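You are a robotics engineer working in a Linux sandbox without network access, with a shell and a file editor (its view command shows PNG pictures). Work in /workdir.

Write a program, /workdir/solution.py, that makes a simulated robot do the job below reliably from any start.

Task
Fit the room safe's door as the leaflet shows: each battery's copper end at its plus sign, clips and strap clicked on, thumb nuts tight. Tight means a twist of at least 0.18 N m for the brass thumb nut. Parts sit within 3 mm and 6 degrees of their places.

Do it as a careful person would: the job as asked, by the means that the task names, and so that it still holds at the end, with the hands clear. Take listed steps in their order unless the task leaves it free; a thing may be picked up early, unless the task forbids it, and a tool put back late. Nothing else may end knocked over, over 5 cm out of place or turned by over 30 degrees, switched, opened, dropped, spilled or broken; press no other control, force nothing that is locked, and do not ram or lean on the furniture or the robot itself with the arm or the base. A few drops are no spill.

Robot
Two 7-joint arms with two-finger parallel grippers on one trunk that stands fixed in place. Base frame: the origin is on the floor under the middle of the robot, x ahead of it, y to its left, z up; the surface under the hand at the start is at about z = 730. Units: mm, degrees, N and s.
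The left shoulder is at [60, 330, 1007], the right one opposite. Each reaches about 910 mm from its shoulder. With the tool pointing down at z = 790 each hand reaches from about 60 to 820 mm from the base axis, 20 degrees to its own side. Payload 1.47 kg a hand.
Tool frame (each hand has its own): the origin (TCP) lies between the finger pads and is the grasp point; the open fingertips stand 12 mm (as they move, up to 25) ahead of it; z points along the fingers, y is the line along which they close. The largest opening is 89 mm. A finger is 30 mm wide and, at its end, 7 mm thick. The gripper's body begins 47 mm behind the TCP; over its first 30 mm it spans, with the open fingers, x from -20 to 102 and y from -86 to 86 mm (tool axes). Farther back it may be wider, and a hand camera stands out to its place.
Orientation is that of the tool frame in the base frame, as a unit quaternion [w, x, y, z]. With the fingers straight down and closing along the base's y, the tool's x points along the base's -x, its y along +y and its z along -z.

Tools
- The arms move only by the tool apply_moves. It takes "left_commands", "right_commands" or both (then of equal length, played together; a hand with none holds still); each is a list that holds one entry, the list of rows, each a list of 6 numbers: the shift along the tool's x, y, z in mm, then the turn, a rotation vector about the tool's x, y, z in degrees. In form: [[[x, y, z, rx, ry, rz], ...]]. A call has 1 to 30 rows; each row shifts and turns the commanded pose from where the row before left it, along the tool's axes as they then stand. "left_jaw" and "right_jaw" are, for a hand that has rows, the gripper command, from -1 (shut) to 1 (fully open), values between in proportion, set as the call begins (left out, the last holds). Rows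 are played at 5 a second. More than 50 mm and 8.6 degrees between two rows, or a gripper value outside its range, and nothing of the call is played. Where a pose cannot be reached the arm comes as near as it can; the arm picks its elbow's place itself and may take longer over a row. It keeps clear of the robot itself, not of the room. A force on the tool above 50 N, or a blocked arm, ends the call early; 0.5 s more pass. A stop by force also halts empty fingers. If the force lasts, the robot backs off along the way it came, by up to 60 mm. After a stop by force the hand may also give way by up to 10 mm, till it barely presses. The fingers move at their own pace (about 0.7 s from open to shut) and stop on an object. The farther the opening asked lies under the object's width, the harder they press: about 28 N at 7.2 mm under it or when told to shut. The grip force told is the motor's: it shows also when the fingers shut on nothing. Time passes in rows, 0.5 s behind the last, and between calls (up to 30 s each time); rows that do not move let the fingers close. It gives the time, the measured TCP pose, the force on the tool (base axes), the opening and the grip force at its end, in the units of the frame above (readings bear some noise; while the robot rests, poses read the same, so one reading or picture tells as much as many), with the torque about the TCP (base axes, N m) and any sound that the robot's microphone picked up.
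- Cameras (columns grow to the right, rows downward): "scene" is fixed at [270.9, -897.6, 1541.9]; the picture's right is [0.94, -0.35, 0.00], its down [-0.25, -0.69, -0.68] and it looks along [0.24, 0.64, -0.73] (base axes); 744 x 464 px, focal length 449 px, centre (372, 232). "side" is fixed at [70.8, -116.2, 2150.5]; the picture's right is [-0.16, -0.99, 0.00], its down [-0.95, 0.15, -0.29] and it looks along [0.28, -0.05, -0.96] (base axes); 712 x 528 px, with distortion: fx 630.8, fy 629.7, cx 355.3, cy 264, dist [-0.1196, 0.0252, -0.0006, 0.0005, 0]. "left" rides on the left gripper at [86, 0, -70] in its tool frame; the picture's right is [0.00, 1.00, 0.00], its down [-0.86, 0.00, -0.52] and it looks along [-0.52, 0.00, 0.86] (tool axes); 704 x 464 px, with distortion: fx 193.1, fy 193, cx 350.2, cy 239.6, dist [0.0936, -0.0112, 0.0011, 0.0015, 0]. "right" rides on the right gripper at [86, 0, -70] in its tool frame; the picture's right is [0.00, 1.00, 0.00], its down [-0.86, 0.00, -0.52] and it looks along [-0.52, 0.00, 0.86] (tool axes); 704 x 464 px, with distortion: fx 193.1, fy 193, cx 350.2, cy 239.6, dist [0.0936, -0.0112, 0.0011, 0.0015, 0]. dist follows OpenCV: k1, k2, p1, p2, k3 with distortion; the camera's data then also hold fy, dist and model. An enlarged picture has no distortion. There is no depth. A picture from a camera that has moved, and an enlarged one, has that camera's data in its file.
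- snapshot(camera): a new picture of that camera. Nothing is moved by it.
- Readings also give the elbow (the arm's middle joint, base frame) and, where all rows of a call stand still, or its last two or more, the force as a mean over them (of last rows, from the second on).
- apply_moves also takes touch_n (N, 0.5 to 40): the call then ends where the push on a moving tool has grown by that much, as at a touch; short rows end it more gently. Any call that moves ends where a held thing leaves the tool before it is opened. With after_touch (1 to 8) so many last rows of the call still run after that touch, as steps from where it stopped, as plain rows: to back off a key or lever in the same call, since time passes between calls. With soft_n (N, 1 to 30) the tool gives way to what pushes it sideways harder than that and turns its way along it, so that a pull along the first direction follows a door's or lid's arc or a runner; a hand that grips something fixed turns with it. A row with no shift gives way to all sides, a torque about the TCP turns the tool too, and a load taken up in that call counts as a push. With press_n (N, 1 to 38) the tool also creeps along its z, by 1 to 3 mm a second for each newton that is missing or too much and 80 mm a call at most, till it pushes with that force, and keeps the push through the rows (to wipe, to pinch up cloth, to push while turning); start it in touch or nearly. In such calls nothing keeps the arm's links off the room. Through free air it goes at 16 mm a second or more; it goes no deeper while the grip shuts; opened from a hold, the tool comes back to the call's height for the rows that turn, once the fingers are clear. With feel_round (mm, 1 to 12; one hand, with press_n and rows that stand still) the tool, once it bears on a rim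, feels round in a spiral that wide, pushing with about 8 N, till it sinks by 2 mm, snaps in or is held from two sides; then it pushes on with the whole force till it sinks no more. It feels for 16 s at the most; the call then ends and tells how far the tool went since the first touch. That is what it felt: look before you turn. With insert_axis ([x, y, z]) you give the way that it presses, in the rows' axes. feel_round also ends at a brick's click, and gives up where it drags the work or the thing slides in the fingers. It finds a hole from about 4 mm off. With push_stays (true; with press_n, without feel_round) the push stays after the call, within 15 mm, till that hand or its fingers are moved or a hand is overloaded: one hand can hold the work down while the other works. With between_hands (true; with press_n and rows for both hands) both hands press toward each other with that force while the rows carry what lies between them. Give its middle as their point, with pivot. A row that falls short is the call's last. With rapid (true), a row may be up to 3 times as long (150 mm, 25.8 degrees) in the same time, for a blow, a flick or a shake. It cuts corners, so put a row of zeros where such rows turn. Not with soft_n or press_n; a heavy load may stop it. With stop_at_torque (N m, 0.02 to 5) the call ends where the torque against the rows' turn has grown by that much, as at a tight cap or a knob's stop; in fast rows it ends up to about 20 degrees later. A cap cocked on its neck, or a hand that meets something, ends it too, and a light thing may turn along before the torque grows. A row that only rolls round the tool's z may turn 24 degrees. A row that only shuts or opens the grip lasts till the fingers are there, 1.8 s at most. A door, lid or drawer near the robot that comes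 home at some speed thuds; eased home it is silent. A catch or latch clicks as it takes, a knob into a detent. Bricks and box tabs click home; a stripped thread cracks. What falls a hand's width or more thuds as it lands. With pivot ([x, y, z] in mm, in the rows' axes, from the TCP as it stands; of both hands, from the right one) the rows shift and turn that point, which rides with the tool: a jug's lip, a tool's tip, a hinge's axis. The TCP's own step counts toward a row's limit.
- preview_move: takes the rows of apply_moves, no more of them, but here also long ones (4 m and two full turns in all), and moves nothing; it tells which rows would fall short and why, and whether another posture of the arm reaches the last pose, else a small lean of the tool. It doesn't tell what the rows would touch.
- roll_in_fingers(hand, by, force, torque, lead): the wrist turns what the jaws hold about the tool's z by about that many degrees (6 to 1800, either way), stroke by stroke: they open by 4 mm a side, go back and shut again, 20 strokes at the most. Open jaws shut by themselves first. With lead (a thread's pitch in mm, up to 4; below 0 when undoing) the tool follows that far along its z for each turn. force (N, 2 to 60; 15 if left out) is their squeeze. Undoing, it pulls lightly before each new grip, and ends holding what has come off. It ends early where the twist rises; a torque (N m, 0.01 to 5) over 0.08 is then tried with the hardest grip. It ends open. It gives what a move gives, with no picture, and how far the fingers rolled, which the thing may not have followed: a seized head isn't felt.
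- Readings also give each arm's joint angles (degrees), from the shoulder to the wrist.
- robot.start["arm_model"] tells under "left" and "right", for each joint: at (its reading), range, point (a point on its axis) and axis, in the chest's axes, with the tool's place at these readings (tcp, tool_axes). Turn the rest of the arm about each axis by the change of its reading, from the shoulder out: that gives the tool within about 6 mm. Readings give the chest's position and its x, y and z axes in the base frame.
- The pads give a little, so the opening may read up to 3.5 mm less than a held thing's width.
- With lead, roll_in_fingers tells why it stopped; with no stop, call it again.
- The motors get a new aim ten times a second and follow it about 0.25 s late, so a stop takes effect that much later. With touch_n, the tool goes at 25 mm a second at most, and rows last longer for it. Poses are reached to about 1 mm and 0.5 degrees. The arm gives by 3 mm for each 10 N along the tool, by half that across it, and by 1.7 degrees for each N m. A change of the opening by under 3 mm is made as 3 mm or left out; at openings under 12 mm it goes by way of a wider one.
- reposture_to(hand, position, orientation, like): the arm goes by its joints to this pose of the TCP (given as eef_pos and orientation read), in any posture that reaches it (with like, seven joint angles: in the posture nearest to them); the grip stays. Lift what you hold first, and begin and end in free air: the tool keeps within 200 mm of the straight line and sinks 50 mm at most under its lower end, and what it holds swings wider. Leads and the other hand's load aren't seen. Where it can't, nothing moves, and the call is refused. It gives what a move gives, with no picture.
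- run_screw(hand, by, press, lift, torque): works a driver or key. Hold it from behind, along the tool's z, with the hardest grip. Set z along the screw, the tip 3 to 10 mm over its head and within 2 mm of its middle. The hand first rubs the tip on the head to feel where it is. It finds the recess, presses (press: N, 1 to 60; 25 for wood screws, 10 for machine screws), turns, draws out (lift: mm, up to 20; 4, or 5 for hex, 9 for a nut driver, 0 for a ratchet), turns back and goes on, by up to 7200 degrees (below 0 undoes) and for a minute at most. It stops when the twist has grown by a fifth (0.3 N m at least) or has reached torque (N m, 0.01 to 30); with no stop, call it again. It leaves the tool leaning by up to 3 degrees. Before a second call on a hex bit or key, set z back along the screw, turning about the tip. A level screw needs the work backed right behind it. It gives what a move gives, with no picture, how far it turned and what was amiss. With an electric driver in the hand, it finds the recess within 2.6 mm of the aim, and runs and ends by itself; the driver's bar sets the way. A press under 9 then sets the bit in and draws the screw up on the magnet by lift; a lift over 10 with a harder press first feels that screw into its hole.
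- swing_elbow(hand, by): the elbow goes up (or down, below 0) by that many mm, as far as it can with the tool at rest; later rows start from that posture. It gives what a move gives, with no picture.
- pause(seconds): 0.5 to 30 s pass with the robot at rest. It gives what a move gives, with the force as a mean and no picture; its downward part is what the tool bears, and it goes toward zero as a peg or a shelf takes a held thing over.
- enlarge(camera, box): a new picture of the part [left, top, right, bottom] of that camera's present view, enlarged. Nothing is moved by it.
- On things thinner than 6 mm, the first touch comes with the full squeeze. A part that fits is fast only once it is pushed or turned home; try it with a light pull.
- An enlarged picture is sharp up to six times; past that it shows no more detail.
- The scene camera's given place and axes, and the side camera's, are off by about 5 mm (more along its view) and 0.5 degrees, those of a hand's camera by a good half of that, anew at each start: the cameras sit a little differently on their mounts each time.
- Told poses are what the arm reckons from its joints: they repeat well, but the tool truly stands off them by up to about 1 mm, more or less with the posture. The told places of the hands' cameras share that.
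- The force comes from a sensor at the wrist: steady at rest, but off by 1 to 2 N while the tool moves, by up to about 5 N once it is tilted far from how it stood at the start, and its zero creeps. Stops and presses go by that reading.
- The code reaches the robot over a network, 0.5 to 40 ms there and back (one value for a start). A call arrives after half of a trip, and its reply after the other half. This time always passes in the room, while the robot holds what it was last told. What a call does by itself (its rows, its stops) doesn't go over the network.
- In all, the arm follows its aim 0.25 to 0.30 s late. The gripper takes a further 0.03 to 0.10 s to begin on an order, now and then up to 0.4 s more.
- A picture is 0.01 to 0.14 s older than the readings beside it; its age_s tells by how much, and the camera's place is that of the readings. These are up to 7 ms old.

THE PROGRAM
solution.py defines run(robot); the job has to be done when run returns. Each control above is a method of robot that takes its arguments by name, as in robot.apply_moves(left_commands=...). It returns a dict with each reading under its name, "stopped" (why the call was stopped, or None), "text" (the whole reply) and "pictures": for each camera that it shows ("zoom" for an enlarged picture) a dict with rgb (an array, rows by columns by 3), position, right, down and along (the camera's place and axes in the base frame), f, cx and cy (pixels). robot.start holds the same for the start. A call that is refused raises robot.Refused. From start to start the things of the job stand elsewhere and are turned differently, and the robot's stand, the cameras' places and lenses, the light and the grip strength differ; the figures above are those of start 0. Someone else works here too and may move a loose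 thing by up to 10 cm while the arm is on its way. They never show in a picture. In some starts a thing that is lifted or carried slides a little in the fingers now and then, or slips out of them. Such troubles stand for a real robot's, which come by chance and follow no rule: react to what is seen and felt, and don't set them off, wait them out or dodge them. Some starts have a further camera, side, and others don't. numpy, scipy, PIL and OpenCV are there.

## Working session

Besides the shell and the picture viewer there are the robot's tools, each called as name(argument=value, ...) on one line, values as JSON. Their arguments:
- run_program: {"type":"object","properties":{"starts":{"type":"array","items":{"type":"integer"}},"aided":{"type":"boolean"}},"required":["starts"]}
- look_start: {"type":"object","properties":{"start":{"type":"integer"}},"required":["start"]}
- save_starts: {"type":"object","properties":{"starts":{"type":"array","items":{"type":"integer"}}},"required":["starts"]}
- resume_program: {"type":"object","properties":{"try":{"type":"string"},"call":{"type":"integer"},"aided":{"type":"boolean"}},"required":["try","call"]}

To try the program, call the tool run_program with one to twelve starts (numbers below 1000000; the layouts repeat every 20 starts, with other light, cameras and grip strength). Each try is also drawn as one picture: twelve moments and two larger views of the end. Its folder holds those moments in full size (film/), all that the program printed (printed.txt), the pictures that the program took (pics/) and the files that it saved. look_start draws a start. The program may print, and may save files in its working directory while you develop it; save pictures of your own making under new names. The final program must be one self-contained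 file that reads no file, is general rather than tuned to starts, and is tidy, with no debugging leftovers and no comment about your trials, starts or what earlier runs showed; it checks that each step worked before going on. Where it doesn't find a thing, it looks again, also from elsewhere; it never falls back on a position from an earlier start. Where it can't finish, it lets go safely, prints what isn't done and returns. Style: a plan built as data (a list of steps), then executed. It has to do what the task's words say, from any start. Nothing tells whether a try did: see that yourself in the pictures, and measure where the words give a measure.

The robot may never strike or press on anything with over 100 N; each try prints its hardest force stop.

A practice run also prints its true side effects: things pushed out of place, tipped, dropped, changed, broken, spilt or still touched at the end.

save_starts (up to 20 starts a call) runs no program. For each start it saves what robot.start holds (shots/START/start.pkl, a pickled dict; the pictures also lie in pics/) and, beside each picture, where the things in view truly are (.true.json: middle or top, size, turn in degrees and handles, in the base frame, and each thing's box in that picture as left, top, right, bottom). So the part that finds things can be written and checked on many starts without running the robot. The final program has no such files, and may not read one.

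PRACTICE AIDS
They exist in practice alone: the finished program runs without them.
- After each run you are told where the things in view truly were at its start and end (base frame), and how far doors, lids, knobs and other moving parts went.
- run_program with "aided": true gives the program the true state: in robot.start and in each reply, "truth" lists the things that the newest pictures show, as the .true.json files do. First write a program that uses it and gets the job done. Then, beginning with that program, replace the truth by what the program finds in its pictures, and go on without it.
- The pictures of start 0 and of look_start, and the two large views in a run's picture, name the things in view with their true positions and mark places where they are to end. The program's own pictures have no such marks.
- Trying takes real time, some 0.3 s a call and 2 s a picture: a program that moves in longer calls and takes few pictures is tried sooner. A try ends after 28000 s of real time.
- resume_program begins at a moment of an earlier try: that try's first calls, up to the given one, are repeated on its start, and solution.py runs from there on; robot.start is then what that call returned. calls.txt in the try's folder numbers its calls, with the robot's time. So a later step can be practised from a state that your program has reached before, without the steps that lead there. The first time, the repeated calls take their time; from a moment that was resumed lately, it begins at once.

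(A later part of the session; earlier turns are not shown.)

```bash
cd /workdir && cat src/f_bench.py src/h_look.py
```

```text
# ---------------------------------------------------------------- the table

def footprint(thing):
    return cv2.convexHull(carry(thing.frame, thing.kind.rough.hull)[:, :2].astype(np.float32))


def overlap(first, second):
    """Whether the core of either thing lies in the other's footprint."""
    def enters(thing, outline):
        rim = carry(thing.frame, thing.kind.rough.hull)[::5, :2]
        core = 0.6 * rim + 0.4 * rim.mean(0)
        return np.mean([cv2.pointPolygonTest(outline, p, False) > 0 for p in core.tolist()]) > 0.2

    return enters(first, footprint(second)) or enters(second, footprint(first))


def differs(first, second, gap):
    """Whether two poses of a kind of thing fill different room, by more than a gap."""
    hull = carry(inverse(first.frame) @ second.frame, second.kind.rough.hull)
    return first.kind.rough.distances(hull).max() > gap


def distinct(things, count):
    """So many of the best of some guesses at one thing, no two of them alike."""
    chosen = []
    for thing in sorted(things, key=lambda thing: -thing.score):
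        if len(chosen) < count and all(differs(thing, other, 3) for other in chosen):
            chosen.append(thing)
    return chosen


def look_alikes(thing):
    """Poses, turned from a thing's by right angles, for which it may be mistaken."""
    kind = thing.kind
    extent = np.ptp(kind.rough.hull, axis=0)
    turns = [rotation.as_rotvec(degrees=True) for rotation in Rotation.create_group("O")
             if np.abs(np.abs(rotation.apply(extent)) - extent).max() < 14]
    turned = [Thing(kind, thing.frame @ turned_about(kind.rough.centroid, by, np.eye(4))) for by in turns]
    return [guess.frame for guess in distinct(turned, 12)]


def jolted(thing, jolts):
    """Poses round a thing's, none of whose points is much more than 10 mm off."""
    kind = thing.kind
    radii = np.linalg.norm(np.cross((kind.rough.hull - kind.middle)[:, None], np.eye(3)), axis=2).max(0)
    return [thing.frame @ shifted(turned_about(kind.middle, jolt[3:] * 600 / radii, np.eye(4)), jolt[:3] * 6)
            for jolt in jolts]


def at_rest(thing):
    """The turn that lays a thing in one of its resting poses, in a list if it is a small one."""
    ups = [thing.frame[:3, :3] @ rest[2, :3] for rest in thing.kind.rests]
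    return [righting(up) for up in ups if slant(up) < 5]


def settled(kind, frame, up=UP):
    """The pose in which a thing comes to lie on the table from this one, with some direction up."""
    hull = carry(frame, kind.rough.hull)
    foot = hull[hull[:, 2] < hull[:, 2].min() + 0.5].mean(0)
    frame = turned_about(foot, righting(frame[:3, :3] @ up), frame)
    return raised(frame, TABLE - lowest(kind.rough, frame))


def stands(kind, frame):
    """Whether a thing in this pose stands upright on the table."""
    return slant(frame[:3, 2]) < 1 and lowest(kind.rough, frame) < TABLE + 0.5


def plausibility(thing, others):
    """1 if a thing lies on the table or on others, less if it hangs in the air, 0 inside a part."""
    shape, frame = thing.solid
    low, parts = lowest(shape, frame) - TABLE, [solid for solid in others if solid[0] is not DOOR.shape]
    core = carry(frame, np.vstack(list(shape.paints.values())))
    if (collides(shape, frame, parts, -4)
            or any(other.contains(carry(inverse(there), core), -1.5) for other, there in parts)):
        return 0.0
    if low > -3 and collides(shape, frame, others, 3):
        return 1.0
    return float(np.interp(abs(low), (1.5, 3.5), (1.0, 0.5))) if at_rest(thing) else 0.5


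class Bench:
    """What is known of the things on the table."""

    def __init__(self, wanted):
        self.wanted = wanted
        self.door = self.leaflet = self.rack = None
        self.loose = []
        self.fitted = {}  # By the steps that fitted them.
        self.ground = np.zeros((0, 1, 2), np.float32)

    def fixtures(self):
        return [thing for thing in (self.door, self.leaflet, self.rack) if thing]

    def solids(self, but=None):
        things = [*self.fixtures(), *self.loose, *self.fitted.values()]
        return [thing.solid for thing in things if thing is not but]

    def near(self, point, radius, but=None):
        """The solids that may matter within a radius of a point."""
        return [(shape, frame) for shape, frame in self.solids(but)
                if shape.contains(carry(inverse(frame), [point]), radius)]

    def lacking(self):
        return self.wanted - Counter(thing.kind for thing in [*self.loose, *self.fitted.values()])

    def move_door(self, frame):
        change = frame @ inverse(self.door.frame)
        for thing in [self.door, *self.fitted.values()]:
            thing.frame = change @ thing.frame

    def find_fixtures(self, pictures):
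        """Find the door, and the leaflet that faces the robot from behind it."""
        doors = [thing for picture in pictures for thing in Overhead(picture, 4).recognise(DOOR, count=2)]
        for door in distinct(doors, 1):
            if door.score > 0.4:
                self.door = self.door or door
                self.move_door(door.frame)
        leaflets = [thing for picture in pictures
                    for thing in Overhead(picture, 4).recognise(LEAFLET, count=3, yaws=(-40, 40))
                    if self.door and thing.frame[0, 3] > self.door.frame[0, 3]
                    and len(picture.contour(*thing.solid)[0]) > 150]
        for leaflet in distinct(leaflets, 1):
            if leaflet.score > (0.9 * self.leaflet.score if self.leaflet else 0.4):
                self.leaflet = leaflet

    def review(self, pictures):
        """Forget the loose parts that the pictures show to be gone from their places."""
        for thing in list(self.loose):
            others = self.near(thing.middle, 150, thing)
            scores = [Overhead(picture, 2, others).judge(thing, 5, 6).score
                      for picture in pictures if picture.shows(thing, others) > 0.9]
            if scores and max(scores) < 0.3:
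                note("  gone", thing.kind.name, thing.middle, scores)  #dev
                self.loose.remove(thing)

    def find_parts(self, pictures, fallen=False, but=None):
        """Add what the pictures show of the parts that are lacking, and of the rack."""
        lacking, found = self.lacking() + Counter({RACK: self.rack is None}), []
        del lacking[but]
        screens = [thing.solid for thing in (self.door, self.leaflet) if thing]
        for picture in pictures:
            overhead = Overhead(picture, 2, screens)
            for kind in lacking:
                for rest in kind.rests if fallen else kind.rests[:1]:
                    found += [(thing, picture) for thing in overhead.recognise(kind, rest)]
        for thing, picture in sorted(found, key=lambda pair: (pair[0].kind is not RACK, -pair[0].score)):
            if thing.score < 0.3 or lacking[thing.kind] < 1:
                continue
            under = [other for other in self.fixtures() + self.loose if overlap(thing, other)]
            if under == [self.rack] and thing.kind is BATTERY:
                sight = picture.camera[:3, 3] - thing.frame[:3, 3]
                thing.frame = shifted(thing.frame, sight * (TABLE + 6 - thing.frame[2, 3]) / sight[2])
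            elif under:
                continue
            lacking[thing.kind] -= 1
            if thing.kind is RACK:
                self.rack = thing
            else:
                self.loose.append(thing)
            self.ground = cv2.convexHull(np.vstack([self.ground, footprint(thing)]))

    def identify(self, kind, pictures, point, radius, rounds, guesses=()):
        """The likeliest poses, at different places, of a part that may lie any way up near a point."""
        others = self.near(point, radius + 150)
        for picture, (shape, frame) in product(pictures, others):
            if shape is kind.rough:
                picture.ignore(shape, frame)
        reach = max(radius, kind.size + radius / 4) + 15
        overheads = [Overhead(picture, 1.5, others, point, reach) for picture in pictures]

        def weigh(frame, leeway=(6, 6, 6, 16, 16, 12)):
            thing = Thing(kind, frame)
            for share in (1, 0.3):
                thing.refit(pictures, np.array(leeway) * share, others)
            if not thing.perched and at_rest(thing):
                thing.frame = turned_about(thing.middle, at_rest(thing)[0], thing.frame)
            scores = [overhead.judge(thing, 1.5, 1).score for overhead in overheads]
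            # Of two guesses that fit alike, the one that accounts for more edges is better.
            shown, usual = (sum(picture.contour(kind.shape, *how)[2].sum() for picture in pictures)
                            for how in ((thing.frame, others), (settled(kind, thing.frame),)))
            thing.score = (np.mean(np.sqrt(scores)) ** 2 * (shown / max(usual, 1)) ** 0.6
                           * plausibility(thing, others))
            return thing

        levels = (0, 5.5, 14, 22, 30) if self.near(point, radius + kind.size) else (0,)
        seeds = [thing for overhead, rest, level in product(overheads, kind.rests, levels)
                 for thing in overhead.search(kind, raised(rest, level), 2)]
        found = [weigh(seed.frame, leeway) for seed in [*guesses, *distinct(seeds, 12)]
                 for leeway in ((5, 5, 1 + 4 * seed.perched, 0.5, 0.5, 12), (6, 6, 6, 16, 16, 12))]
        for n in range(rounds):
            found += [weigh(frame) for thing in distinct(found, 2 - n) for frame in look_alikes(thing)]
            found += [weigh(frame) for thing in distinct(found, 3)
                      for frame in jolted(thing, SCATTER[1 + 7 * n:8 + 7 * n])]
            found += [weigh(thing.frame, (2, 2, 2, 10, 10, 10)) for thing in distinct(found, 3)]
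        best = distinct(found, 1)
        best += distinct([thing for thing in found if np.linalg.norm(thing.middle - best[0].middle) > 20], 1)
        note("  identify", kind.name, [(round(float(t.score), 2), t.middle.round(), round(t.tilt)) for t in distinct(found, 3)])  #dev
        return [thing for thing in best if thing.score > 0.27]

    def free_spots(self, radius, but=None):
        """Places on the table, among the things seen there, with that much room round them."""
        outlines = [footprint(thing) for thing in self.fixtures() + self.loose if thing is not but]
        low, high = self.ground.min(0)[0], self.ground.max(0)[0]
        return [(x, y) for x in np.arange(low[0], high[0], 20.0) for y in np.arange(low[1], high[1], 20.0)
                if cv2.pointPolygonTest(self.ground, (x, y), True) > 0.6 * radius
                and all(cv2.pointPolygonTest(outline, (x, y), True) < -radius for outline in outlines)]


# ---------------------------------------------------------------- looking

# Where the cameras look over the table from: arm, the camera's place, yaw and pitch.
SURVEYS = (
    ((0, (570, 150, 1190), 0, 19), (0, (450, 150, 1190), 0, 0), (1, (570, -600, 1190), 0, 19),
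     (1, (450, -600, 1190), 0, 0), (1, (450, -230, 1190), 0, 0), (1, (570, -230, 1190), 0, 19)),
    ((0, (360, 230, 1170), 30, 0), (0, (620, 200, 1170), 0, 8), (0, (520, 20, 1170), -30, 0),
     (1, (370, -130, 1170), 30, 0), (1, (500, -400, 1170), 0, 0), (1, (640, -520, 1170), 0, 12),
     (1, (400, -720, 1170), -40, 0)))
SLOTS = (33, 11, -11, -33)


def outline_of(kind, frame):
    return carry(frame, kind.rough.hull[::5])


def pad_frame(tool, width):
    """An upright frame between the fingertips, with its y along the line on which they close."""
    return flat(*carry(tool, (0, 0, fingertip(width) - 3)), heading(tool[:3, 1]) + 90)


class Lookout:
    """Takes the pictures that keep the bench up to date."""

    def __init__(self, bench, planner):
        self.bench, self.planner = bench, planner

    def survey(self, views, fallen=False, but=None):
        """Look over the whole table."""
        bench, pictures = self.bench, []
        for side, eye, yaw, pitch in views:
            arm = self.planner.arms[side]
            self.planner.travel(arm, lens_pose(eye, yaw, pitch), width=89)
            if not arm.calibrated:
                arm.calibrate()
                arm.set_width(89)
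            pictures.append(arm.look())
        bench.find_fixtures(pictures)
        bench.review(pictures)
        bench.find_parts(pictures, fallen, but)
        note("survey", [(t.kind.name, t.middle[:2].round(), round(t.score, 2)) for t in bench.fixtures() + bench.loose])  #dev

    def pictures_of(self, point, radius, count):
        """Pictures of all that is within a radius of a point, each from another direction."""
        sights, hand = [], None
        rim = point + np.array([bearing(angle) for angle in range(0, 360, 45)]) * radius
        for arm, tool in self.planner.views(point, max(190, 1.9 * radius)):
            sight = unit(point - carry(tool, CAMERA_IN_TOOL[:3, 3]))
            if hand in (None, arm) and all(sight @ other < 0.85 for other in sights):
                self.planner.travel(arm, tool, width=89)
                hand, sights = arm, sights + [sight]
                yield arm.look_at(rim, 0)
                if len(sights) == count:
                    return
        if not sights:
            raise Trouble("there is no place to look from")

    def search(self, kind, point, radius, guesses=()):
        """Look for a part within a radius of a point, however it may lie; the likeliest first."""
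        point, closely = np.array([*point[:2], TABLE + 12]), radius < 50
        pictures = list(self.pictures_of(point, radius + kind.size, 3 if closely else 2))
        record("search", pictures, kind, pose(point), radius)  #dev
        self.bench.review(pictures)
        self.bench.find_parts(pictures, but=kind)
        return self.bench.identify(kind, pictures, point, radius, 3 if closely else 1, guesses)

    def find(self, kind, point):
        """Find a part that isn't known to lie anywhere: near a point first, then all over."""
        bench = self.bench

        def sweeps():
            if point is not None:
                yield self.search(kind, point, 115)
            for views in SURVEYS:
                known = list(bench.loose)
                self.survey(views, fallen=True)
                guesses = [thing for thing in bench.loose if thing.kind is kind and thing not in known]
                bench.loose = [thing for thing in bench.loose if thing not in guesses]
                yield guesses
                for x in (-75, 75):
                    yield self.search(kind, carry(bench.door.frame, (x, 0, 0)), 100)

        # A weak likeness will do only once there has been a look all over.
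        found = []
        for count, guesses in enumerate(sweeps()):
            for guess in guesses:
                if all(part.score < 0.5 for part in found):
                    found += self.search(kind, guess.middle, 20, [guess])
            if any(part.score > 0.42 or count > 2 for part in found):
                bench.loose += distinct(found, 1)
                return bench.loose[-1]
        raise Lost(f"no {kind.name} is to be found")

    def see_door(self, picture, shift=2.0, others=()):
        """Fit the door to a near picture, most exactly where the camera looks."""
        bench = self.bench
        middle = picture.on_table(np.array(picture.rgb.shape[1::-1]) / 2)
        others = [*bench.solids(bench.door), *others]
        frame, score = fit(DOOR.shape, bench.door.frame, [picture], (shift, shift, 1.5, 0.3, 0.3, shift / 4),
                           others, pose(middle))
        note("  door", round(score, 2), (inverse(bench.door.frame) @ frame)[:3, 3], turn_of(inverse(bench.door.frame) @ frame), frame[2, 3].round(2))  #dev
        record("door", [picture], DOOR, frame)  #dev
        if score < 0.35:
            raise DoorMoved("the door isn't where it was")
        bench.move_door(turned_about(middle, righting(frame[:3, 2]), frame))

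    def read_plus_signs(self):
        """For each battery slot, the yaw in the door's frame that points to its yellow plus."""
        yellow = Counter()
        for picture in self.pictures_of(carry(self.bench.door.frame, (-100, 0, 8)), 65, 3):
            self.see_door(picture, 7)
            for slot, side in product(SLOTS, (1, -1)):
                patch = [(-110 + side * x, slot + y, 7.4)
                         for x in np.arange(13, 20, 0.4) for y in np.arange(-2.6, 2.7, 0.4)]
                pixels = picture.project(carry(self.bench.door.frame, patch))
                colours = np.log(sample(picture.rgb, pixels) + 8.0)
                yellow[slot] += side * np.percentile(colours[:, 0] - colours[:, 2], 90)
            note("  plus", dict(yellow))  #dev
            if all(abs(yellow[slot]) > 0.3 for slot in SLOTS):
                return {slot: 0 if yellow[slot] > 0 else 180 for slot in SLOTS}
        raise Trouble("the plus signs can't be read")

    def see_part(self, arm, part):
        """Look from near at a part that is about to be taken, and note exactly where it lies."""
        kind, others = part.kind, self.bench.near(part.middle, 120, part)
        picture = arm.look_at(outline_of(kind, part.frame), 22)
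        start = part.frame  #dev
        pin_down(picture, part, others)
        note("  see", kind.name, round(part.score, 2), (inverse(start) @ part.frame)[:3, 3], turn_of(inverse(start) @ part.frame))  #dev
        record("see", [picture], kind, part.frame)  #dev
        if part.score < 0.42 or mistaken(picture, part, others):
            raise Trouble(f"the {kind.name} isn't where it was")

    def see_grip(self, arm, part):
        """Note how a part sits in the fingers that have just closed on it."""
        kind = part.kind
        picture = arm.look_at(outline_of(kind, part.frame), 8)
        pads, others = pad_frame(picture.tool, arm.grip), self.bench.near(part.middle, 100)
        tilting, spin = 6 if part.perched or part.tilt > 10 else 0.5, kind.period if part.tilt < 10 else 360
        firm, shoved = (fit(kind.shape, part.frame, [picture], leeway, others, pads)
                        for leeway in ((1, 3, 0.8, tilting, tilting, min(4, spin)),
                                       (4, 4, 1.5, 2 * tilting, 2 * tilting, min(12, spin))))
        frame, score = shoved if shoved[1] > firm[1] + 0.15 else firm
        note("  held", round(score, 2), "moved", (inverse(pads) @ frame)[:3, 3] - (inverse(pads) @ part.frame)[:3, 3], turn_of(inverse(part.frame) @ frame))  #dev
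        record("held", [picture], kind, frame)  #dev
        if score < 0.38:
            raise Trouble(f"the {kind.name} doesn't sit in the fingers as it should")
        arm.load = Thing(kind, inverse(picture.tool) @ frame, score)

    def see_load(self, arm, margin):
        """Note how the load sits now; gives the picture, and whether it still sits square."""
        load = arm.load
        picture = arm.look_at(outline_of(load.kind, arm.measured() @ load.frame), margin)
        frame, spin = picture.tool @ load.frame, min(6, load.kind.period)
        # The freer a fit, the better it has to be to count: it is steady, has sagged or has tilted.
        steady, sagged, tilted = (
            fit(load.kind.shape, frame, [picture], leeway, pivot=pad_frame(picture.tool, arm.grip))
            for leeway in ((0.3,) * 6, (0.5, 0.3, 7, 0.3, 0.5, spin), (7, 1, 7, 2, 16, 3)))
        choice = np.argmax((steady[1], sagged[1] - 0.12, tilted[1] - 0.28))
        seen, score = ((frame, steady[1]), sagged, tilted)[choice]
        load.frame = inverse(picture.tool) @ seen
        note("  load", round(steady[1], 2), round(sagged[1], 2), round(tilted[1], 2), choice, (inverse(frame) @ seen)[:3, 3], turn_of(inverse(frame) @ seen), arm.read("width"))  #dev
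        record("load", [picture], load.kind, seen)  #dev
        return picture, choice < 2 and score > 0.35

    def is_seated(self, picture, kind, seat):
        """Whether a picture shows a part in its seat, which is given in the door's frame."""
        bench = self.bench
        self.see_door(picture, 3, [(kind.rough, bench.door.frame @ seat)])
        seat, others = bench.door.frame @ seat, bench.solids()
        frame, score = fit(kind.shape, seat, [picture], (2, 2, 3, 3, 3, min(5, kind.period / 2)), others)
        off = inverse(seat) @ frame
        note("  seated", round(score, 2), off[:3, 3], turn_of(off))  #dev
        record("seated", [picture], kind, frame)  #dev
        return score > 0.4 and in_place(kind, off) and not mistaken(picture, Thing(kind, frame), others)


def pin_down(picture, thing, others):
    """Fit a thing, whose pose is known to about 10 mm, to a near picture."""
    kind, middle = thing.kind, thing.middle
    leeway = (3, 3, 1.5, 3, 3, 7) if thing.perched else (7, 7, 0.8, 0.3, 0.3, 7)
    overhead = Overhead(picture, 1, others, middle, kind.size + 15)
    rest = shifted(thing.frame, -np.r_[thing.frame[:2, 3], TABLE])
    guesses = [thing, *(guess for guess in overhead.search(kind, rest, 2, (-6, 7))
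                        if 2 < np.linalg.norm(guess.middle - middle) < 12)]
    for guess in guesses:
        guess.refit([picture], leeway, others)
    best = max(guesses, key=lambda guess: guess.score * overhead.colours(guess))
    thing.frame, thing.score = best.frame, best.score


def mistaken(picture, thing, others):
    """Whether a picture shows a thing turned half round, or rolled, from how it is thought to lie."""
    if thing.kind.period < 360:
        return False
    overhead = Overhead(picture, 2, others)
    turned = Thing(thing.kind, thing.frame @ turned_about(thing.kind.middle, (0, 0, 180), np.eye(4)))
    return (overhead.telltale(thing) < 0.72
            or overhead.judge(turned, 1, 1).score > 1.2 * overhead.judge(thing, 1, 1).score)


def in_place(kind, off):
    """Whether a part that is so far off its seat is near enough."""
    spin = wrap(heading(off[:3, 0]), kind.period) if kind.period > 90 else 0
    shift = np.linalg.norm(carry(off, kind.middle) - kind.middle)
    return shift < 2.7 and math.hypot(slant(off[:3, 2]), spin) < 5.5
```

```bash
cd /workdir && cat src/g_holds.py
```

```text
# ---------------------------------------------------------------- choosing holds and ways

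CRUISE = 60.0  # The hand and its load travel this high over the table.
RELEASE = 4.5  # The fingers open by this much to let go.
HANDY_LEAN, MOST_LEAN = 55.0, 80.0
WRIST_BEND = 12.0  # A straighter wrist may flip over.
PLAYS = ((3, 0.2, 20.0), (5, 0.7, 4.5), (9, 1.0, 2.5), (14, 2.5, 0.0))  # Opening to spare, room, cost.
STROKE = 29.0  # Fingertips that go so far across a locking bar roll it by a quarter turn.
DETOUR = 12.0  # The cost of setting a part down on its way.
SIGHTS = ((-12, -12), (-38, -12), (-14, 12), (24, 24))  # A line of sight's pitch, and the camera's.


@dataclass(eq=False)
class Release:
    """The pose over z = 0 in which a part is let go, and the direction in it that then ends up."""
    frame: np.ndarray
    up: np.ndarray
    cost: float


@dataclass(eq=False)
class Hold:
    """A way to hold a part: the tool's pose in the part's frame, and the opening."""
    kind: Kind
    tool: np.ndarray
    width: float
    cost: float
    centred: bool

    @property
    def lean(self):
        """How far the tool leans while the part is upright."""
        return float(slant(-self.tool[:3, 2]))

    @cached_property
    def possible(self):
        """Whether the hand meets the part with nothing but the pads."""
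        part = [(self.kind.rough, np.eye(4))]
        return not (collides(fingers(self.width + 2, 14), self.tool, part, 0.2)
                    or collides(HAND_BODY, self.tool, part, 3))

    @cached_property
    def release(self):
        """The best way to leave the part on the table."""
        kind, axis = self.kind, unit(righting(-self.tool[:3, 2]))
        best = Release(np.eye(4), UP, math.inf)
        for lean in np.arange(min(self.lean, MOST_LEAN - 2.5), -2.5, -2.5):
            tilt = self.lean - lean
            frame = kind.resting(pose(rotation=axis * tilt))
            drop = max(0.0, 1.1 - lowest(fingers(self.width, 10), frame @ self.tool))
            if tilt < best.cost and drop < 10 and lowest(HAND_BODY, raised(frame, drop) @ self.tool) > 8:
                ups = [kind.topples(*turn(axis * (tilt + off))[2].round(2)) for off in (0, -9, 9, 18)]
                fall = np.linalg.norm(righting(frame[:3, :3] @ ups[0]))
                # A part that lies on the lower finger is apt to roll back as that is drawn away.
                cost = (1.5 * slant(ups[0]) + sum(map(slant, ups[1:])) / 2 + fall + 6 * drop
                        + 3 * max(lean - HANDY_LEAN, 0) + 60 * abs((frame @ self.tool)[2, 1]) * (tilt > 1))
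                best = Release(raised(frame, drop), ups[0], cost) if cost < best.cost else best
        return best


@cache
def holds(kind):
    """All holds of a kind, and their tool poses and costs as arrays."""
    found = []
    for rank, grip in enumerate(kind.grips):
        for line, sense, lean in product(grip.lines, (1, -1), range(-180, 180, 10)):
            straight = -UP if abs(line[2]) < 1e-6 else np.cross(line, (1, 0, 0))
            ahead = turn(line * lean) @ straight
            tool = pose(grip.at)
            tool[:3, :3] = np.c_[np.cross(line * sense, ahead), line * sense, ahead]
            for (level, past), aside in product(enumerate(grip.past), (0, 8, -8, 12, -12)):
                offset = tool[:3, :3] @ (aside, 0, past - fingertip(grip.width))
                found.append(Hold(kind, shifted(tool, offset), grip.width,
                                  6 * rank + 3 * level + abs(aside) ** 3 / 128, aside == 0))
    return found, np.array([hold.tool for hold in found]), np.array([hold.cost for hold in found])


def alike(kind, frame):
    """The poses in which a thing looks as it does in this one."""
    period = kind.period or 30
    return [frame @ flat(0, 0, 0, turns * period) for turns in range(round(360 / period))]


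def backed(tool, distance):
    return shifted(tool, -tool[:3, 2] * distance)


def strain(arm, tools):
    """How awkward each of an array of tool poses is for an arm; infinite if out of the question."""
    lean, slack = slant(-tools[..., :3, 2]), arm.chain.slack(tools)
    twist = np.abs(arm.chain.wrist_turn(tools))
    cost = (np.maximum(lean / 2, 3 * lean - 2.5 * HANDY_LEAN) + 30 * np.abs(tools[..., 2, 1])
            + np.maximum(np.abs(slack - 255) - 195, 0) / 5 + np.maximum(twist / 60, (twist - 125) / 2))
    return np.where((lean > MOST_LEAN) | (twist > 152) | (slack < 0) | arm.crosses(tools), np.inf, cost)


@dataclass(eq=False)
class Move:
    """A plan to take a part, with the fingers opened by play beyond it, to a pose."""
    cost: float
    arm: Arm
    part: Thing
    hold: Hold
    play: float = 0.0
    goal: np.ndarray = None
    to_seat: bool = False
    checked: int = 0

    def __lt__(self, other):
        return self.cost < other.cost


class Planner:
    """Chooses how to hold parts and which ways to go, clear of what is on the table."""

    def __init__(self, bench, arms):
        self.bench, self.arms = bench, arms
        self.tried = []  # The holds that the part in work has been taken by so far.

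    def has_room(self, arm, tool, width, play, gap, but=None):
        """Whether an arm can bring its fingers to a pose, opened by play beyond a width."""
        shape, solids = fingers(width, play), self.bench.solids(but)
        return (lowest(shape, tool) > TABLE + min(gap, 1.0) and lowest(HAND_BODY, tool) > TABLE + 7
                and self.clears_leaflet(tool, width + play, 8)
                and not collides(shape, tool, solids, gap) and not collides(HAND_BODY, tool, solids, 5)
                and all(arm.reaches(there, WRIST_BEND) for there in (tool, self.cruising(backed(tool, 28)))))

    def clears_leaflet(self, tool, width, gap, load=None):
        leaflet = [thing.solid for thing in [self.bench.leaflet] if thing]
        return not (collides(HAND_BODY, tool, leaflet, gap)
                    or collides(fingers(round(width)), tool, leaflet, gap - 4)
                    or load and collides(load.kind.rough, tool @ load.frame, leaflet, gap - 4))

    def cheapest(self, part, frame, further, checks):
        """The cheapest Move of a part from a pose, or None.

        further(arm) bounds from below what each hold costs after the pick. Each check fills in
        some of a move and tells what that adds to its cost; it is asked only where it matters.
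        """
        def take(move):
            cost, hold = math.inf, move.hold
            for play, gap, tightness in PLAYS:
                if not (self.has_room(move.arm, frame @ hold.tool, hold.width, play, gap, part)
                        and hold.possible):
                    break
                move.play, cost = play, tightness
            return cost

        all_holds, tools, own_costs = holds(part.kind)
        repeats = sum(np.abs(tools - hold.tool)[:, :3, 1:3].max((1, 2)) < 0.3 for hold in self.tried)
        checks, moves, feasible = [checks[0], take, *checks[1:]], [], []
        for arm in self.arms:
            costs = own_costs + repeats ** 3 + strain(arm, frame @ tools) + further(arm)
            moves += [Move(costs[i], arm, part, all_holds[i]) for i in np.flatnonzero(np.isfinite(costs))]
        heapify(moves)
        while moves and len(feasible) < 8 and not (feasible and feasible[0].cost <= moves[0].cost):
            move = heappop(moves)
            move.cost += checks[move.checked](move)
            move.checked += 1
            if math.isfinite(move.cost):
                heappush(moves if move.checked < len(checks) else feasible, move)
        return feasible[0] if feasible else None

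    def direct(self, part, seat, most_lean):
        """A function that gives the best Move of a part from any pose to its seat, or None."""
        seats, tools = np.array(alike(part.kind, seat)), holds(part.kind)[1]

        @cache
        def further(arm):
            placing = 2 * strain(arm, seats[:, None] @ tools).min(0)
            return np.where(slant(-tools[:, :3, 2]) > most_lean + 0.1, np.inf, placing)

        @cache
        def best_seat(arm, hold):
            costs = strain(arm, seats @ hold.tool)
            for i in np.argsort(costs)[:np.isfinite(costs).sum() * (hold.centred or most_lean > 0)]:
                if self.has_room(arm, seats[i] @ hold.tool, hold.width, RELEASE, 0.3, part):
                    return seats[i], 2 * (costs[i] - costs.min())
            return None, math.inf

        def put_in(move):
            move.to_seat, (move.goal, cost) = True, best_seat(move.arm, move.hold)
            return cost

        return lambda frame: self.cheapest(part, frame, further, [put_in])

    def ferry(self, part, direct):
        """The best Move that sets a part down so that it can then be fitted or righted; or None."""
        lean, tries = slant(-holds(part.kind)[1][:, :3, 2]), iter(range(120))

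        def further(_):
            return np.minimum(lean, HANDY_LEAN) / 2 + np.maximum(lean - HANDY_LEAN, 0)

        def let_go(move, most_tilt=math.inf):
            release, counted = move.hold.release, max(move.hold.lean - HANDY_LEAN, 0)
            return release.cost - counted if slant(release.up) < most_tilt else math.inf

        def put_down(move):
            tilt, cost = slant(move.hold.release.up), math.inf
            for (goal, landed), count, _ in zip(self.places(move.arm, part, move.hold), range(20), tries):
                follows = direct(landed) if tilt < 10 else self.cheapest(
                    part, landed, further, [lambda second: let_go(second, tilt - 30)])
                if follows and follows.cost + count < cost:
                    move.goal, cost = goal, follows.cost + count
                if follows and (tilt >= 10 or cost < DETOUR + count or count > 4):
                    break
            return DETOUR + cost

        return self.cheapest(part, part.frame, further, [let_go, put_down])

    def stroke(self, part):
        """The best Move that rolls a bar from its side upright, under the shut fingertips; or None."""
        if part.kind is not BAR or part.perched or abs(part.tilt - 90) > 10:
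            return None
        way, moves = bearing(heading(-part.frame[:3, 2])), []
        goal = shifted(turned_about(carry(part.frame, (0, 0, 9)), righting(-way), part.frame), way * 18)
        for arm, x, back in product(self.arms, (35, 15), (0, 180)):
            top = carry(part.frame, (x, 0, 9)) + UP * 9
            tool = hand_pose(top + UP * fingertip(0) - way * STROKE / 4, heading(way) + back)
            cost = strain(arm, tool) - x / 10 + 100 * sum(hold.width == 0 for hold in self.tried)
            if math.isfinite(cost) and all(self.has_room(arm, there, 0, 0, 2, part)
                                           for there in (tool, shifted(tool, way * STROKE))):
                hold = Hold(BAR, inverse(part.frame) @ tool, 0, 0, True)
                moves.append(Move(cost, arm, part, hold, goal=goal))
        return None if collides(BAR.rough, goal, self.bench.solids(part), 2) else min(moves, default=None)

    def choose(self, parts, seat, most_lean):
        """The best next Move toward having one of some parts in a seat, or None."""
        directs = {part: self.direct(part, seat, most_lean) for part in parts}
        moves = [move for part in parts if (move := self.stroke(part) or directs[part](part.frame))]
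        if all(move.cost > 2 * DETOUR for move in moves):
            moves += [move for part in parts if (move := self.ferry(part, directs[part]))]
        return min(moves, default=None)

    def places(self, arm, part, hold):
        """Free poses in which to let a held part go, handy ones first, each with how it lands."""
        kind, release = part.kind, hold.release
        spots = self.bench.free_spots(min(kind.size + 15, 35), part)
        frames = np.array([flat(x, y, TABLE, yaw) @ release.frame
                           for x, y in spots for yaw in range(0, 360, 45)])
        stretch = np.linalg.norm(frames[:, :2, 3] - self.arms[-1].chain.shoulder[:2], axis=1)
        costs = (strain(arm, frames @ hold.tool) + np.maximum(stretch - 600, 0) / 8
                 + np.linalg.norm(frames[:, :3, 3] - part.middle, axis=1) / 40)
        solids, tried = self.bench.solids(part), Counter()
        for i in np.argsort(costs)[:np.isfinite(costs).sum()]:
            patch, tool = tuple(frames[i, :2, 3] // 60), frames[i] @ hold.tool
            tried[patch] += 1
            if tried[patch] <= 24 and self.clears_leaflet(tool, hold.width, 30):
                poses = frames[i], settled(kind, frames[i], release.up)
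                if (not any(collides(kind.rough, frame, solids, 15) for frame in poses)
                        and self.has_room(arm, tool, hold.width, 10, 5, part)):
                    tried[patch] += 11
                    yield poses

    def views(self, point, distance):
        """Arms and tool poses whose cameras look at a point from so far, the handiest first."""
        options = []
        for arm, yaw, (sight, pitch) in product(self.arms, range(0, 360, 30), SIGHTS):
            tool = lens_pose(point + turn(lean_toward(yaw, sight)) @ UP * distance, yaw, pitch)
            options.append((float(strain(arm, tool)) + 4 * arm.parked + (pitch - sight) / 9, arm, tool))
        for cost, arm, tool in sorted(options, key=lambda option: option[0]):
            if math.isfinite(cost) and self.has_room(arm, tool, 60, 0, 10):
                yield arm, tool

    @staticmethod
    def cruising(tool, load=None):
        """A pose, raised if need be till the hand and its load clear everything low."""
        low = min(lowest(fingers(20), tool), lowest(HAND_BODY, tool),
                  lowest(load.kind.rough, tool @ load.frame) if load else math.inf)
        return raised(tool, max(0.0, TABLE + CRUISE - low))

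    def route(self, arm, goal):
        """Poses that lead to a goal: up, across (round the leaflet if need be) and down."""
        first, last = self.cruising(arm.aim, arm.load), self.cruising(goal, arm.load)
        away, width = np.array([-1.0, 0, 0]), arm.read("width")
        for gap, (out, back) in product((20, 6, 0), sorted(product((0, 70, 150, 260), repeat=2), key=sum)):
            way = [first, shifted(first, away * out), shifted(last, away * back), last]
            legs = [tool for a, b in zip(way, way[1:]) for tool in arm.between(a, b, 25)]
            legs = [tool for tool in legs if not (np.allclose(tool, first) or np.allclose(tool, last))]
            if all(self.clears_leaflet(tool, width, gap, arm.load) and arm.reaches(tool) for tool in legs):
                way = [arm.aim, *way, goal]
                return [b for a, b in zip(way, way[1:]) if not np.allclose(a, b, atol=1e-3)] or [goal]
        raise Trouble("there is no free way")

    def park(self, arm):
        if not arm.parked:
            self.go_by_way(arm, arm.berth)

    def go_by_way(self, arm, goal, **options):
        """Follow a route. To and from the berth it leads high, over whatever stands next door."""
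        if arm.parked or goal is arm.berth:
            low = goal if arm.parked else arm.aim
            high = raised(low, max(0.0, arm.berth[2, 3] - 120 - low[2, 3]))
            if arm.reaches(high):
                arm.go(*self.route(arm, high), **options)
        arm.go(*self.route(arm, goal), step=36 if arm.load else 48, **options)

    def travel(self, arm, goal, **options):
        """Bring an arm to a pose through free air, with the other one out of its way."""
        for other in self.arms:
            if other is not arm:
                self.park(other)
        self.go_by_way(arm, goal, **options)
        if arm.wound:
            arm.unwind()
            self.go_by_way(arm, goal, **options)
```

```bash
cd /workdir && ls runs | tail -20 && cat x_dev.py && cat ed.py && cat build.py && cat t36.py && cat t7.py
```

```text
025_start75
025_start76
025_start77
025_start78
025_start79
026_start80
026_start81
026_start82
026_start83
026_start84
026_start85
026_start86
026_start87
027_start60
027_start62
027_start63
027_start67
027_start80
027_start86
028_start86
import pickle, traceback, time
LOG=[]; NPIC=[0]
np.set_printoptions(precision=2,suppress=True,linewidth=200,legacy='1.25')
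import builtins
def print(*w,end='\n'):
    with open('notes.txt','a') as f: builtins.print(*w,end=end,file=f)
    if len(w)==1 and isinstance(w[0],str) and w[0].startswith(('Not done','The safe','Traceback')): builtins.print(*w)
def note(*w): print(*w)
def record(tag,pictures,kind,frame,radius=0):
    B=FITTER[0].bench
    LOG.append(dict(tag=tag,n=pictures[0].n,ns=[p.n for p in pictures],kind=kind.name,frame=frame.copy(),radius=radius,things=[(t.kind.name,t.frame.copy()) for t in B.fixtures()+B.loose],fitted=[(s.name,t.frame.copy()) for s,t in B.fitted.items()]))
    pickle.dump(LOG,open('log.pkl','wb'))
def keep(p,data,self):
    NPIC[0]+=1; p.n=NPIC[0]; p.w=self.read('width')
    d={k:v for k,v in data.items() if k!='rgb'}; d.update(mount=self.mount,width=p.w,hand=self.name,aim=self.aim,table=p.table,jpg=cv2.imencode('.png',data['rgb'])[1]); pickle.dump(d,open(f'p{p.n}.pkl','wb'))
    print('  [p%d]'%p.n,end='')
FITTER=[]
_init=Fitter.__init__
def init(self,*a): _init(self,*a); FITTER[:]=[self]
Fitter.__init__=init
_run=run
def run(robot):
    try: _run(robot)
    except Exception: print(traceback.format_exc())
    import resource; print('MEM',resource.getrusage(resource.RUSAGE_SELF).ru_maxrss//1024,'MB cpu',round(time.process_time()))

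def sub(p,*pairs):
    p='/workdir/src/'+p; s=open(p).read()
    for a,b in zip(pairs[::2],pairs[1::2]):
        assert s.count(a)==1,(p,a,s.count(a))
        s=s.replace(a,b)
    open(p,'w').write(s)
def between(p,start,end,new):
    p='/workdir/src/'+p; s=open(p).read(); i=s.index(start); j=s.index(end,i) if end else len(s)
    open(p,'w').write(s[:i]+new+s[j:])
import glob,sys
final='--final' in sys.argv
s=open('/workdir/src/head.py').read()+''.join(open(f).read() for f in sorted(glob.glob('/workdir/src/[a-z]_*.py')))
if final: s=''.join(l for l in s.splitlines(True) if not l.rstrip().endswith('#dev'))
for f in sys.argv[1:]:
    if f!='--final': s+='\n\n'+open(f).read()
open('/workdir/solution.py','w').write(s)
import re,glob,numpy as np,collections
rows=[]
for d in sorted(glob.glob('runs/02[0-7]_start*/notes.txt')):
    step=cur=None
    for l in open(d):
        l=re.sub(r'\s*\[p\d+\]','',l.rstrip()).strip()
        if not l: continue
        w=l.split()[0]; v=[float(x) for x in re.findall(r'-?\d+\.?\d*(?:e-?\d+)?',l)]
        if w=='STEP': step=' '.join(l.split()[1:-1]); cur=None
        elif w in('direct','ferry'): arm=l.split()[1]; lean=v[1]; cur=dict(run=d.split('/')[1],step=step,arm=arm,lean=lean,pz=0,D=None,r=[])
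        elif cur is None: pass
        elif w=='see': cur['pz']+=v[3]; cur['see']=v[3]
        elif w=='held': cur['pz']+=v[3]; cur['held']=v[3]
        elif w=='load' and v[3]>0: cur['bad']=1
        elif w=='door' and not cur['r']: cur['D']=v[-1]
        elif w=='down' or w.startswith('again'):
            v=v[1:] if w!='down' else v
            cur['r'].append(v[:3])
        elif w=='seated' and cur['r']:
            if not cur.get('bad') and cur['D']: rows.append(cur)
            cur=None
by=collections.defaultdict(list)
for c in rows:
    k=re.sub(r'first |second | \d','',c['step']); by[k].append((c['r'][-1][2],c['D']-730,c['pz'],len(c['r'])))
for k,a in by.items():
    a=np.array(a); r,D,p,n=a.T
    X=np.c_[np.ones(len(a)),D,p]; co=np.linalg.lstsq(X,r,rcond=None)[0]
    print(k.ljust(14),len(a),'r %.2f+-%.2f'%(r.mean(),r.std()),'D %.2f+-%.2f'%(D.mean(),D.std()),'pz %.2f+-%.2f'%(p.mean(),p.std()),'r+D %.2f+-%.2f'%((r+D).mean(),(r+D).std()),'r+D-p +-%.2f'%(r+D-p).std(),'reg',co.round(2),'res %.2f'%(r-X@co).std(),'again %.2f'%(n>1).mean())
import pickle; pickle.dump(rows,open('tmp/downs.pkl','wb'))
for run in sorted({c['run'] for c in rows}):
    if run[:3] in('025','027'):
        cs=[c for c in rows if c['run']==run and c['arm']=='right']
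        print(run,' '.join('%.1f/%.1f'%(c['r'][-1][2],c['D']-730) for c in cs))
from dev import *
import time
class R: pass
def make(i,things,fitted=()):
    r=R(); r.start=ld(f'shots/{i%20}/start.pkl'); f=Fitter(r,PLAN); B=f.bench
    for n,F in things:
        t=Thing(KN[n],F)
        if n=='door': B.door=t
        elif n=='leaflet': B.leaflet=t
        else:
            if n=='battery rack': B.rack=t
            else: B.loose.append(t)
            B.ground=cv2.convexHull(np.vstack([B.ground,footprint(t)]))
    for n,F in fitted:
        s=[s for s in PLAN if s.name==n][0]; B.fitted[s]=Thing(s.kind,F)
    f.plus={33:0,11:180,-11:0,-33:180}; return f
def shuffle(f,seed):
    r=np.random.default_rng(seed); B=f.bench; f.plus={k:180*int(r.integers(2)) for k in f.plus}
    for t in B.loose:
        if t.frame[2,3]>733: continue
        for _ in range(200):
            F=flat(*(t.frame[:2,3]+r.uniform(-70,70,2)),730,r.uniform(0,360))
            if not collides(t.kind.rough,F,B.solids(t),10) and max(a.chain.slack(hand_pose(F[:3,3]+UP*30,0)) for a in f.arms)>-30 and F[0,3]>230: t.frame=F; break
if __name__=='__main__':
  Bs=ld('tmp/benches.pkl')
  for i in map(int,sys.argv[1:]) if sys.argv[1:] else range(20):
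    f=make(i,Bs[i%20]); B=f.bench
    if i>=100: shuffle(f,i)
    P=f.planner; out=[]; t0=time.time()
    for a in f.arms: a.aim=a.berth
    def goto(a,T):
        try: w=P.route(a,T); a.aim=T; return '' if len(w)<=3 else '~'
        except Trouble: a.aim=T; return '!ROUTE'
    def do(m):
        r=goto(m.arm,P.cruising(backed(m.part.frame@m.hold.tool,28))); m.arm.aim=m.part.frame@m.hold.tool; m.arm.load=Thing(m.part.kind,inverse(m.hold.tool))
        r+=goto(m.arm,m.goal@m.hold.tool); m.arm.load=None; m.part.frame=m.goal
        return '%s%d/%d/%d%s'%(m.arm.name[0],m.cost,m.hold.lean,m.play,r)
    for s in PLAN:
        seat=raised(B.door.frame@f.seat_of(s),s.stand); parts=sorted((p for p in B.loose if p.kind is s.kind),key=lambda p:apart(p.frame,seat)); txt=s.kind.name.split()[-1]+':'; lean=LEAN_TO_FINISH[s.finish]; t=time.time()
        m=P.choose(parts,seat,lean)
        if not m: out.append(txt+'NOFERRY%s%s'%(parts[0].middle[:2].round(),(inverse(B.leaflet.frame)@parts[0].frame)[:2,3].round())); B.loose.remove(parts[0]); continue
        for _ in range(3):
          if m and not m.to_seat:
            txt+='['+do(m)+'%s]'%(' SHORT%.0f'%m.hold.release.cost if m.hold.release.cost>1 else ''); p=m.part; p.frame=settled(p.kind,p.frame,m.hold.release.up); m=P.choose(parts,seat,lean)
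        if not m or not m.to_seat: out.append(txt+'NODIRECT'); B.loose.remove(p); continue
        txt+=do(m)
        if s.finish=='screw' and not all(P.clears_leaflet(seat@flat(0,0,0,a)@m.hold.tool,40,8) for a in range(0,360,15)): txt+='!SWEEP'
        if time.time()-t>4: txt+='(%.0fs)'%(time.time()-t)
        out.append(txt); B.loose.remove(m.part); m.part.frame=raised(m.goal,-s.stand); B.fitted[s]=m.part
    print(i,'%.0fs'%(time.time()-t0),' '.join(out),flush=True)
```

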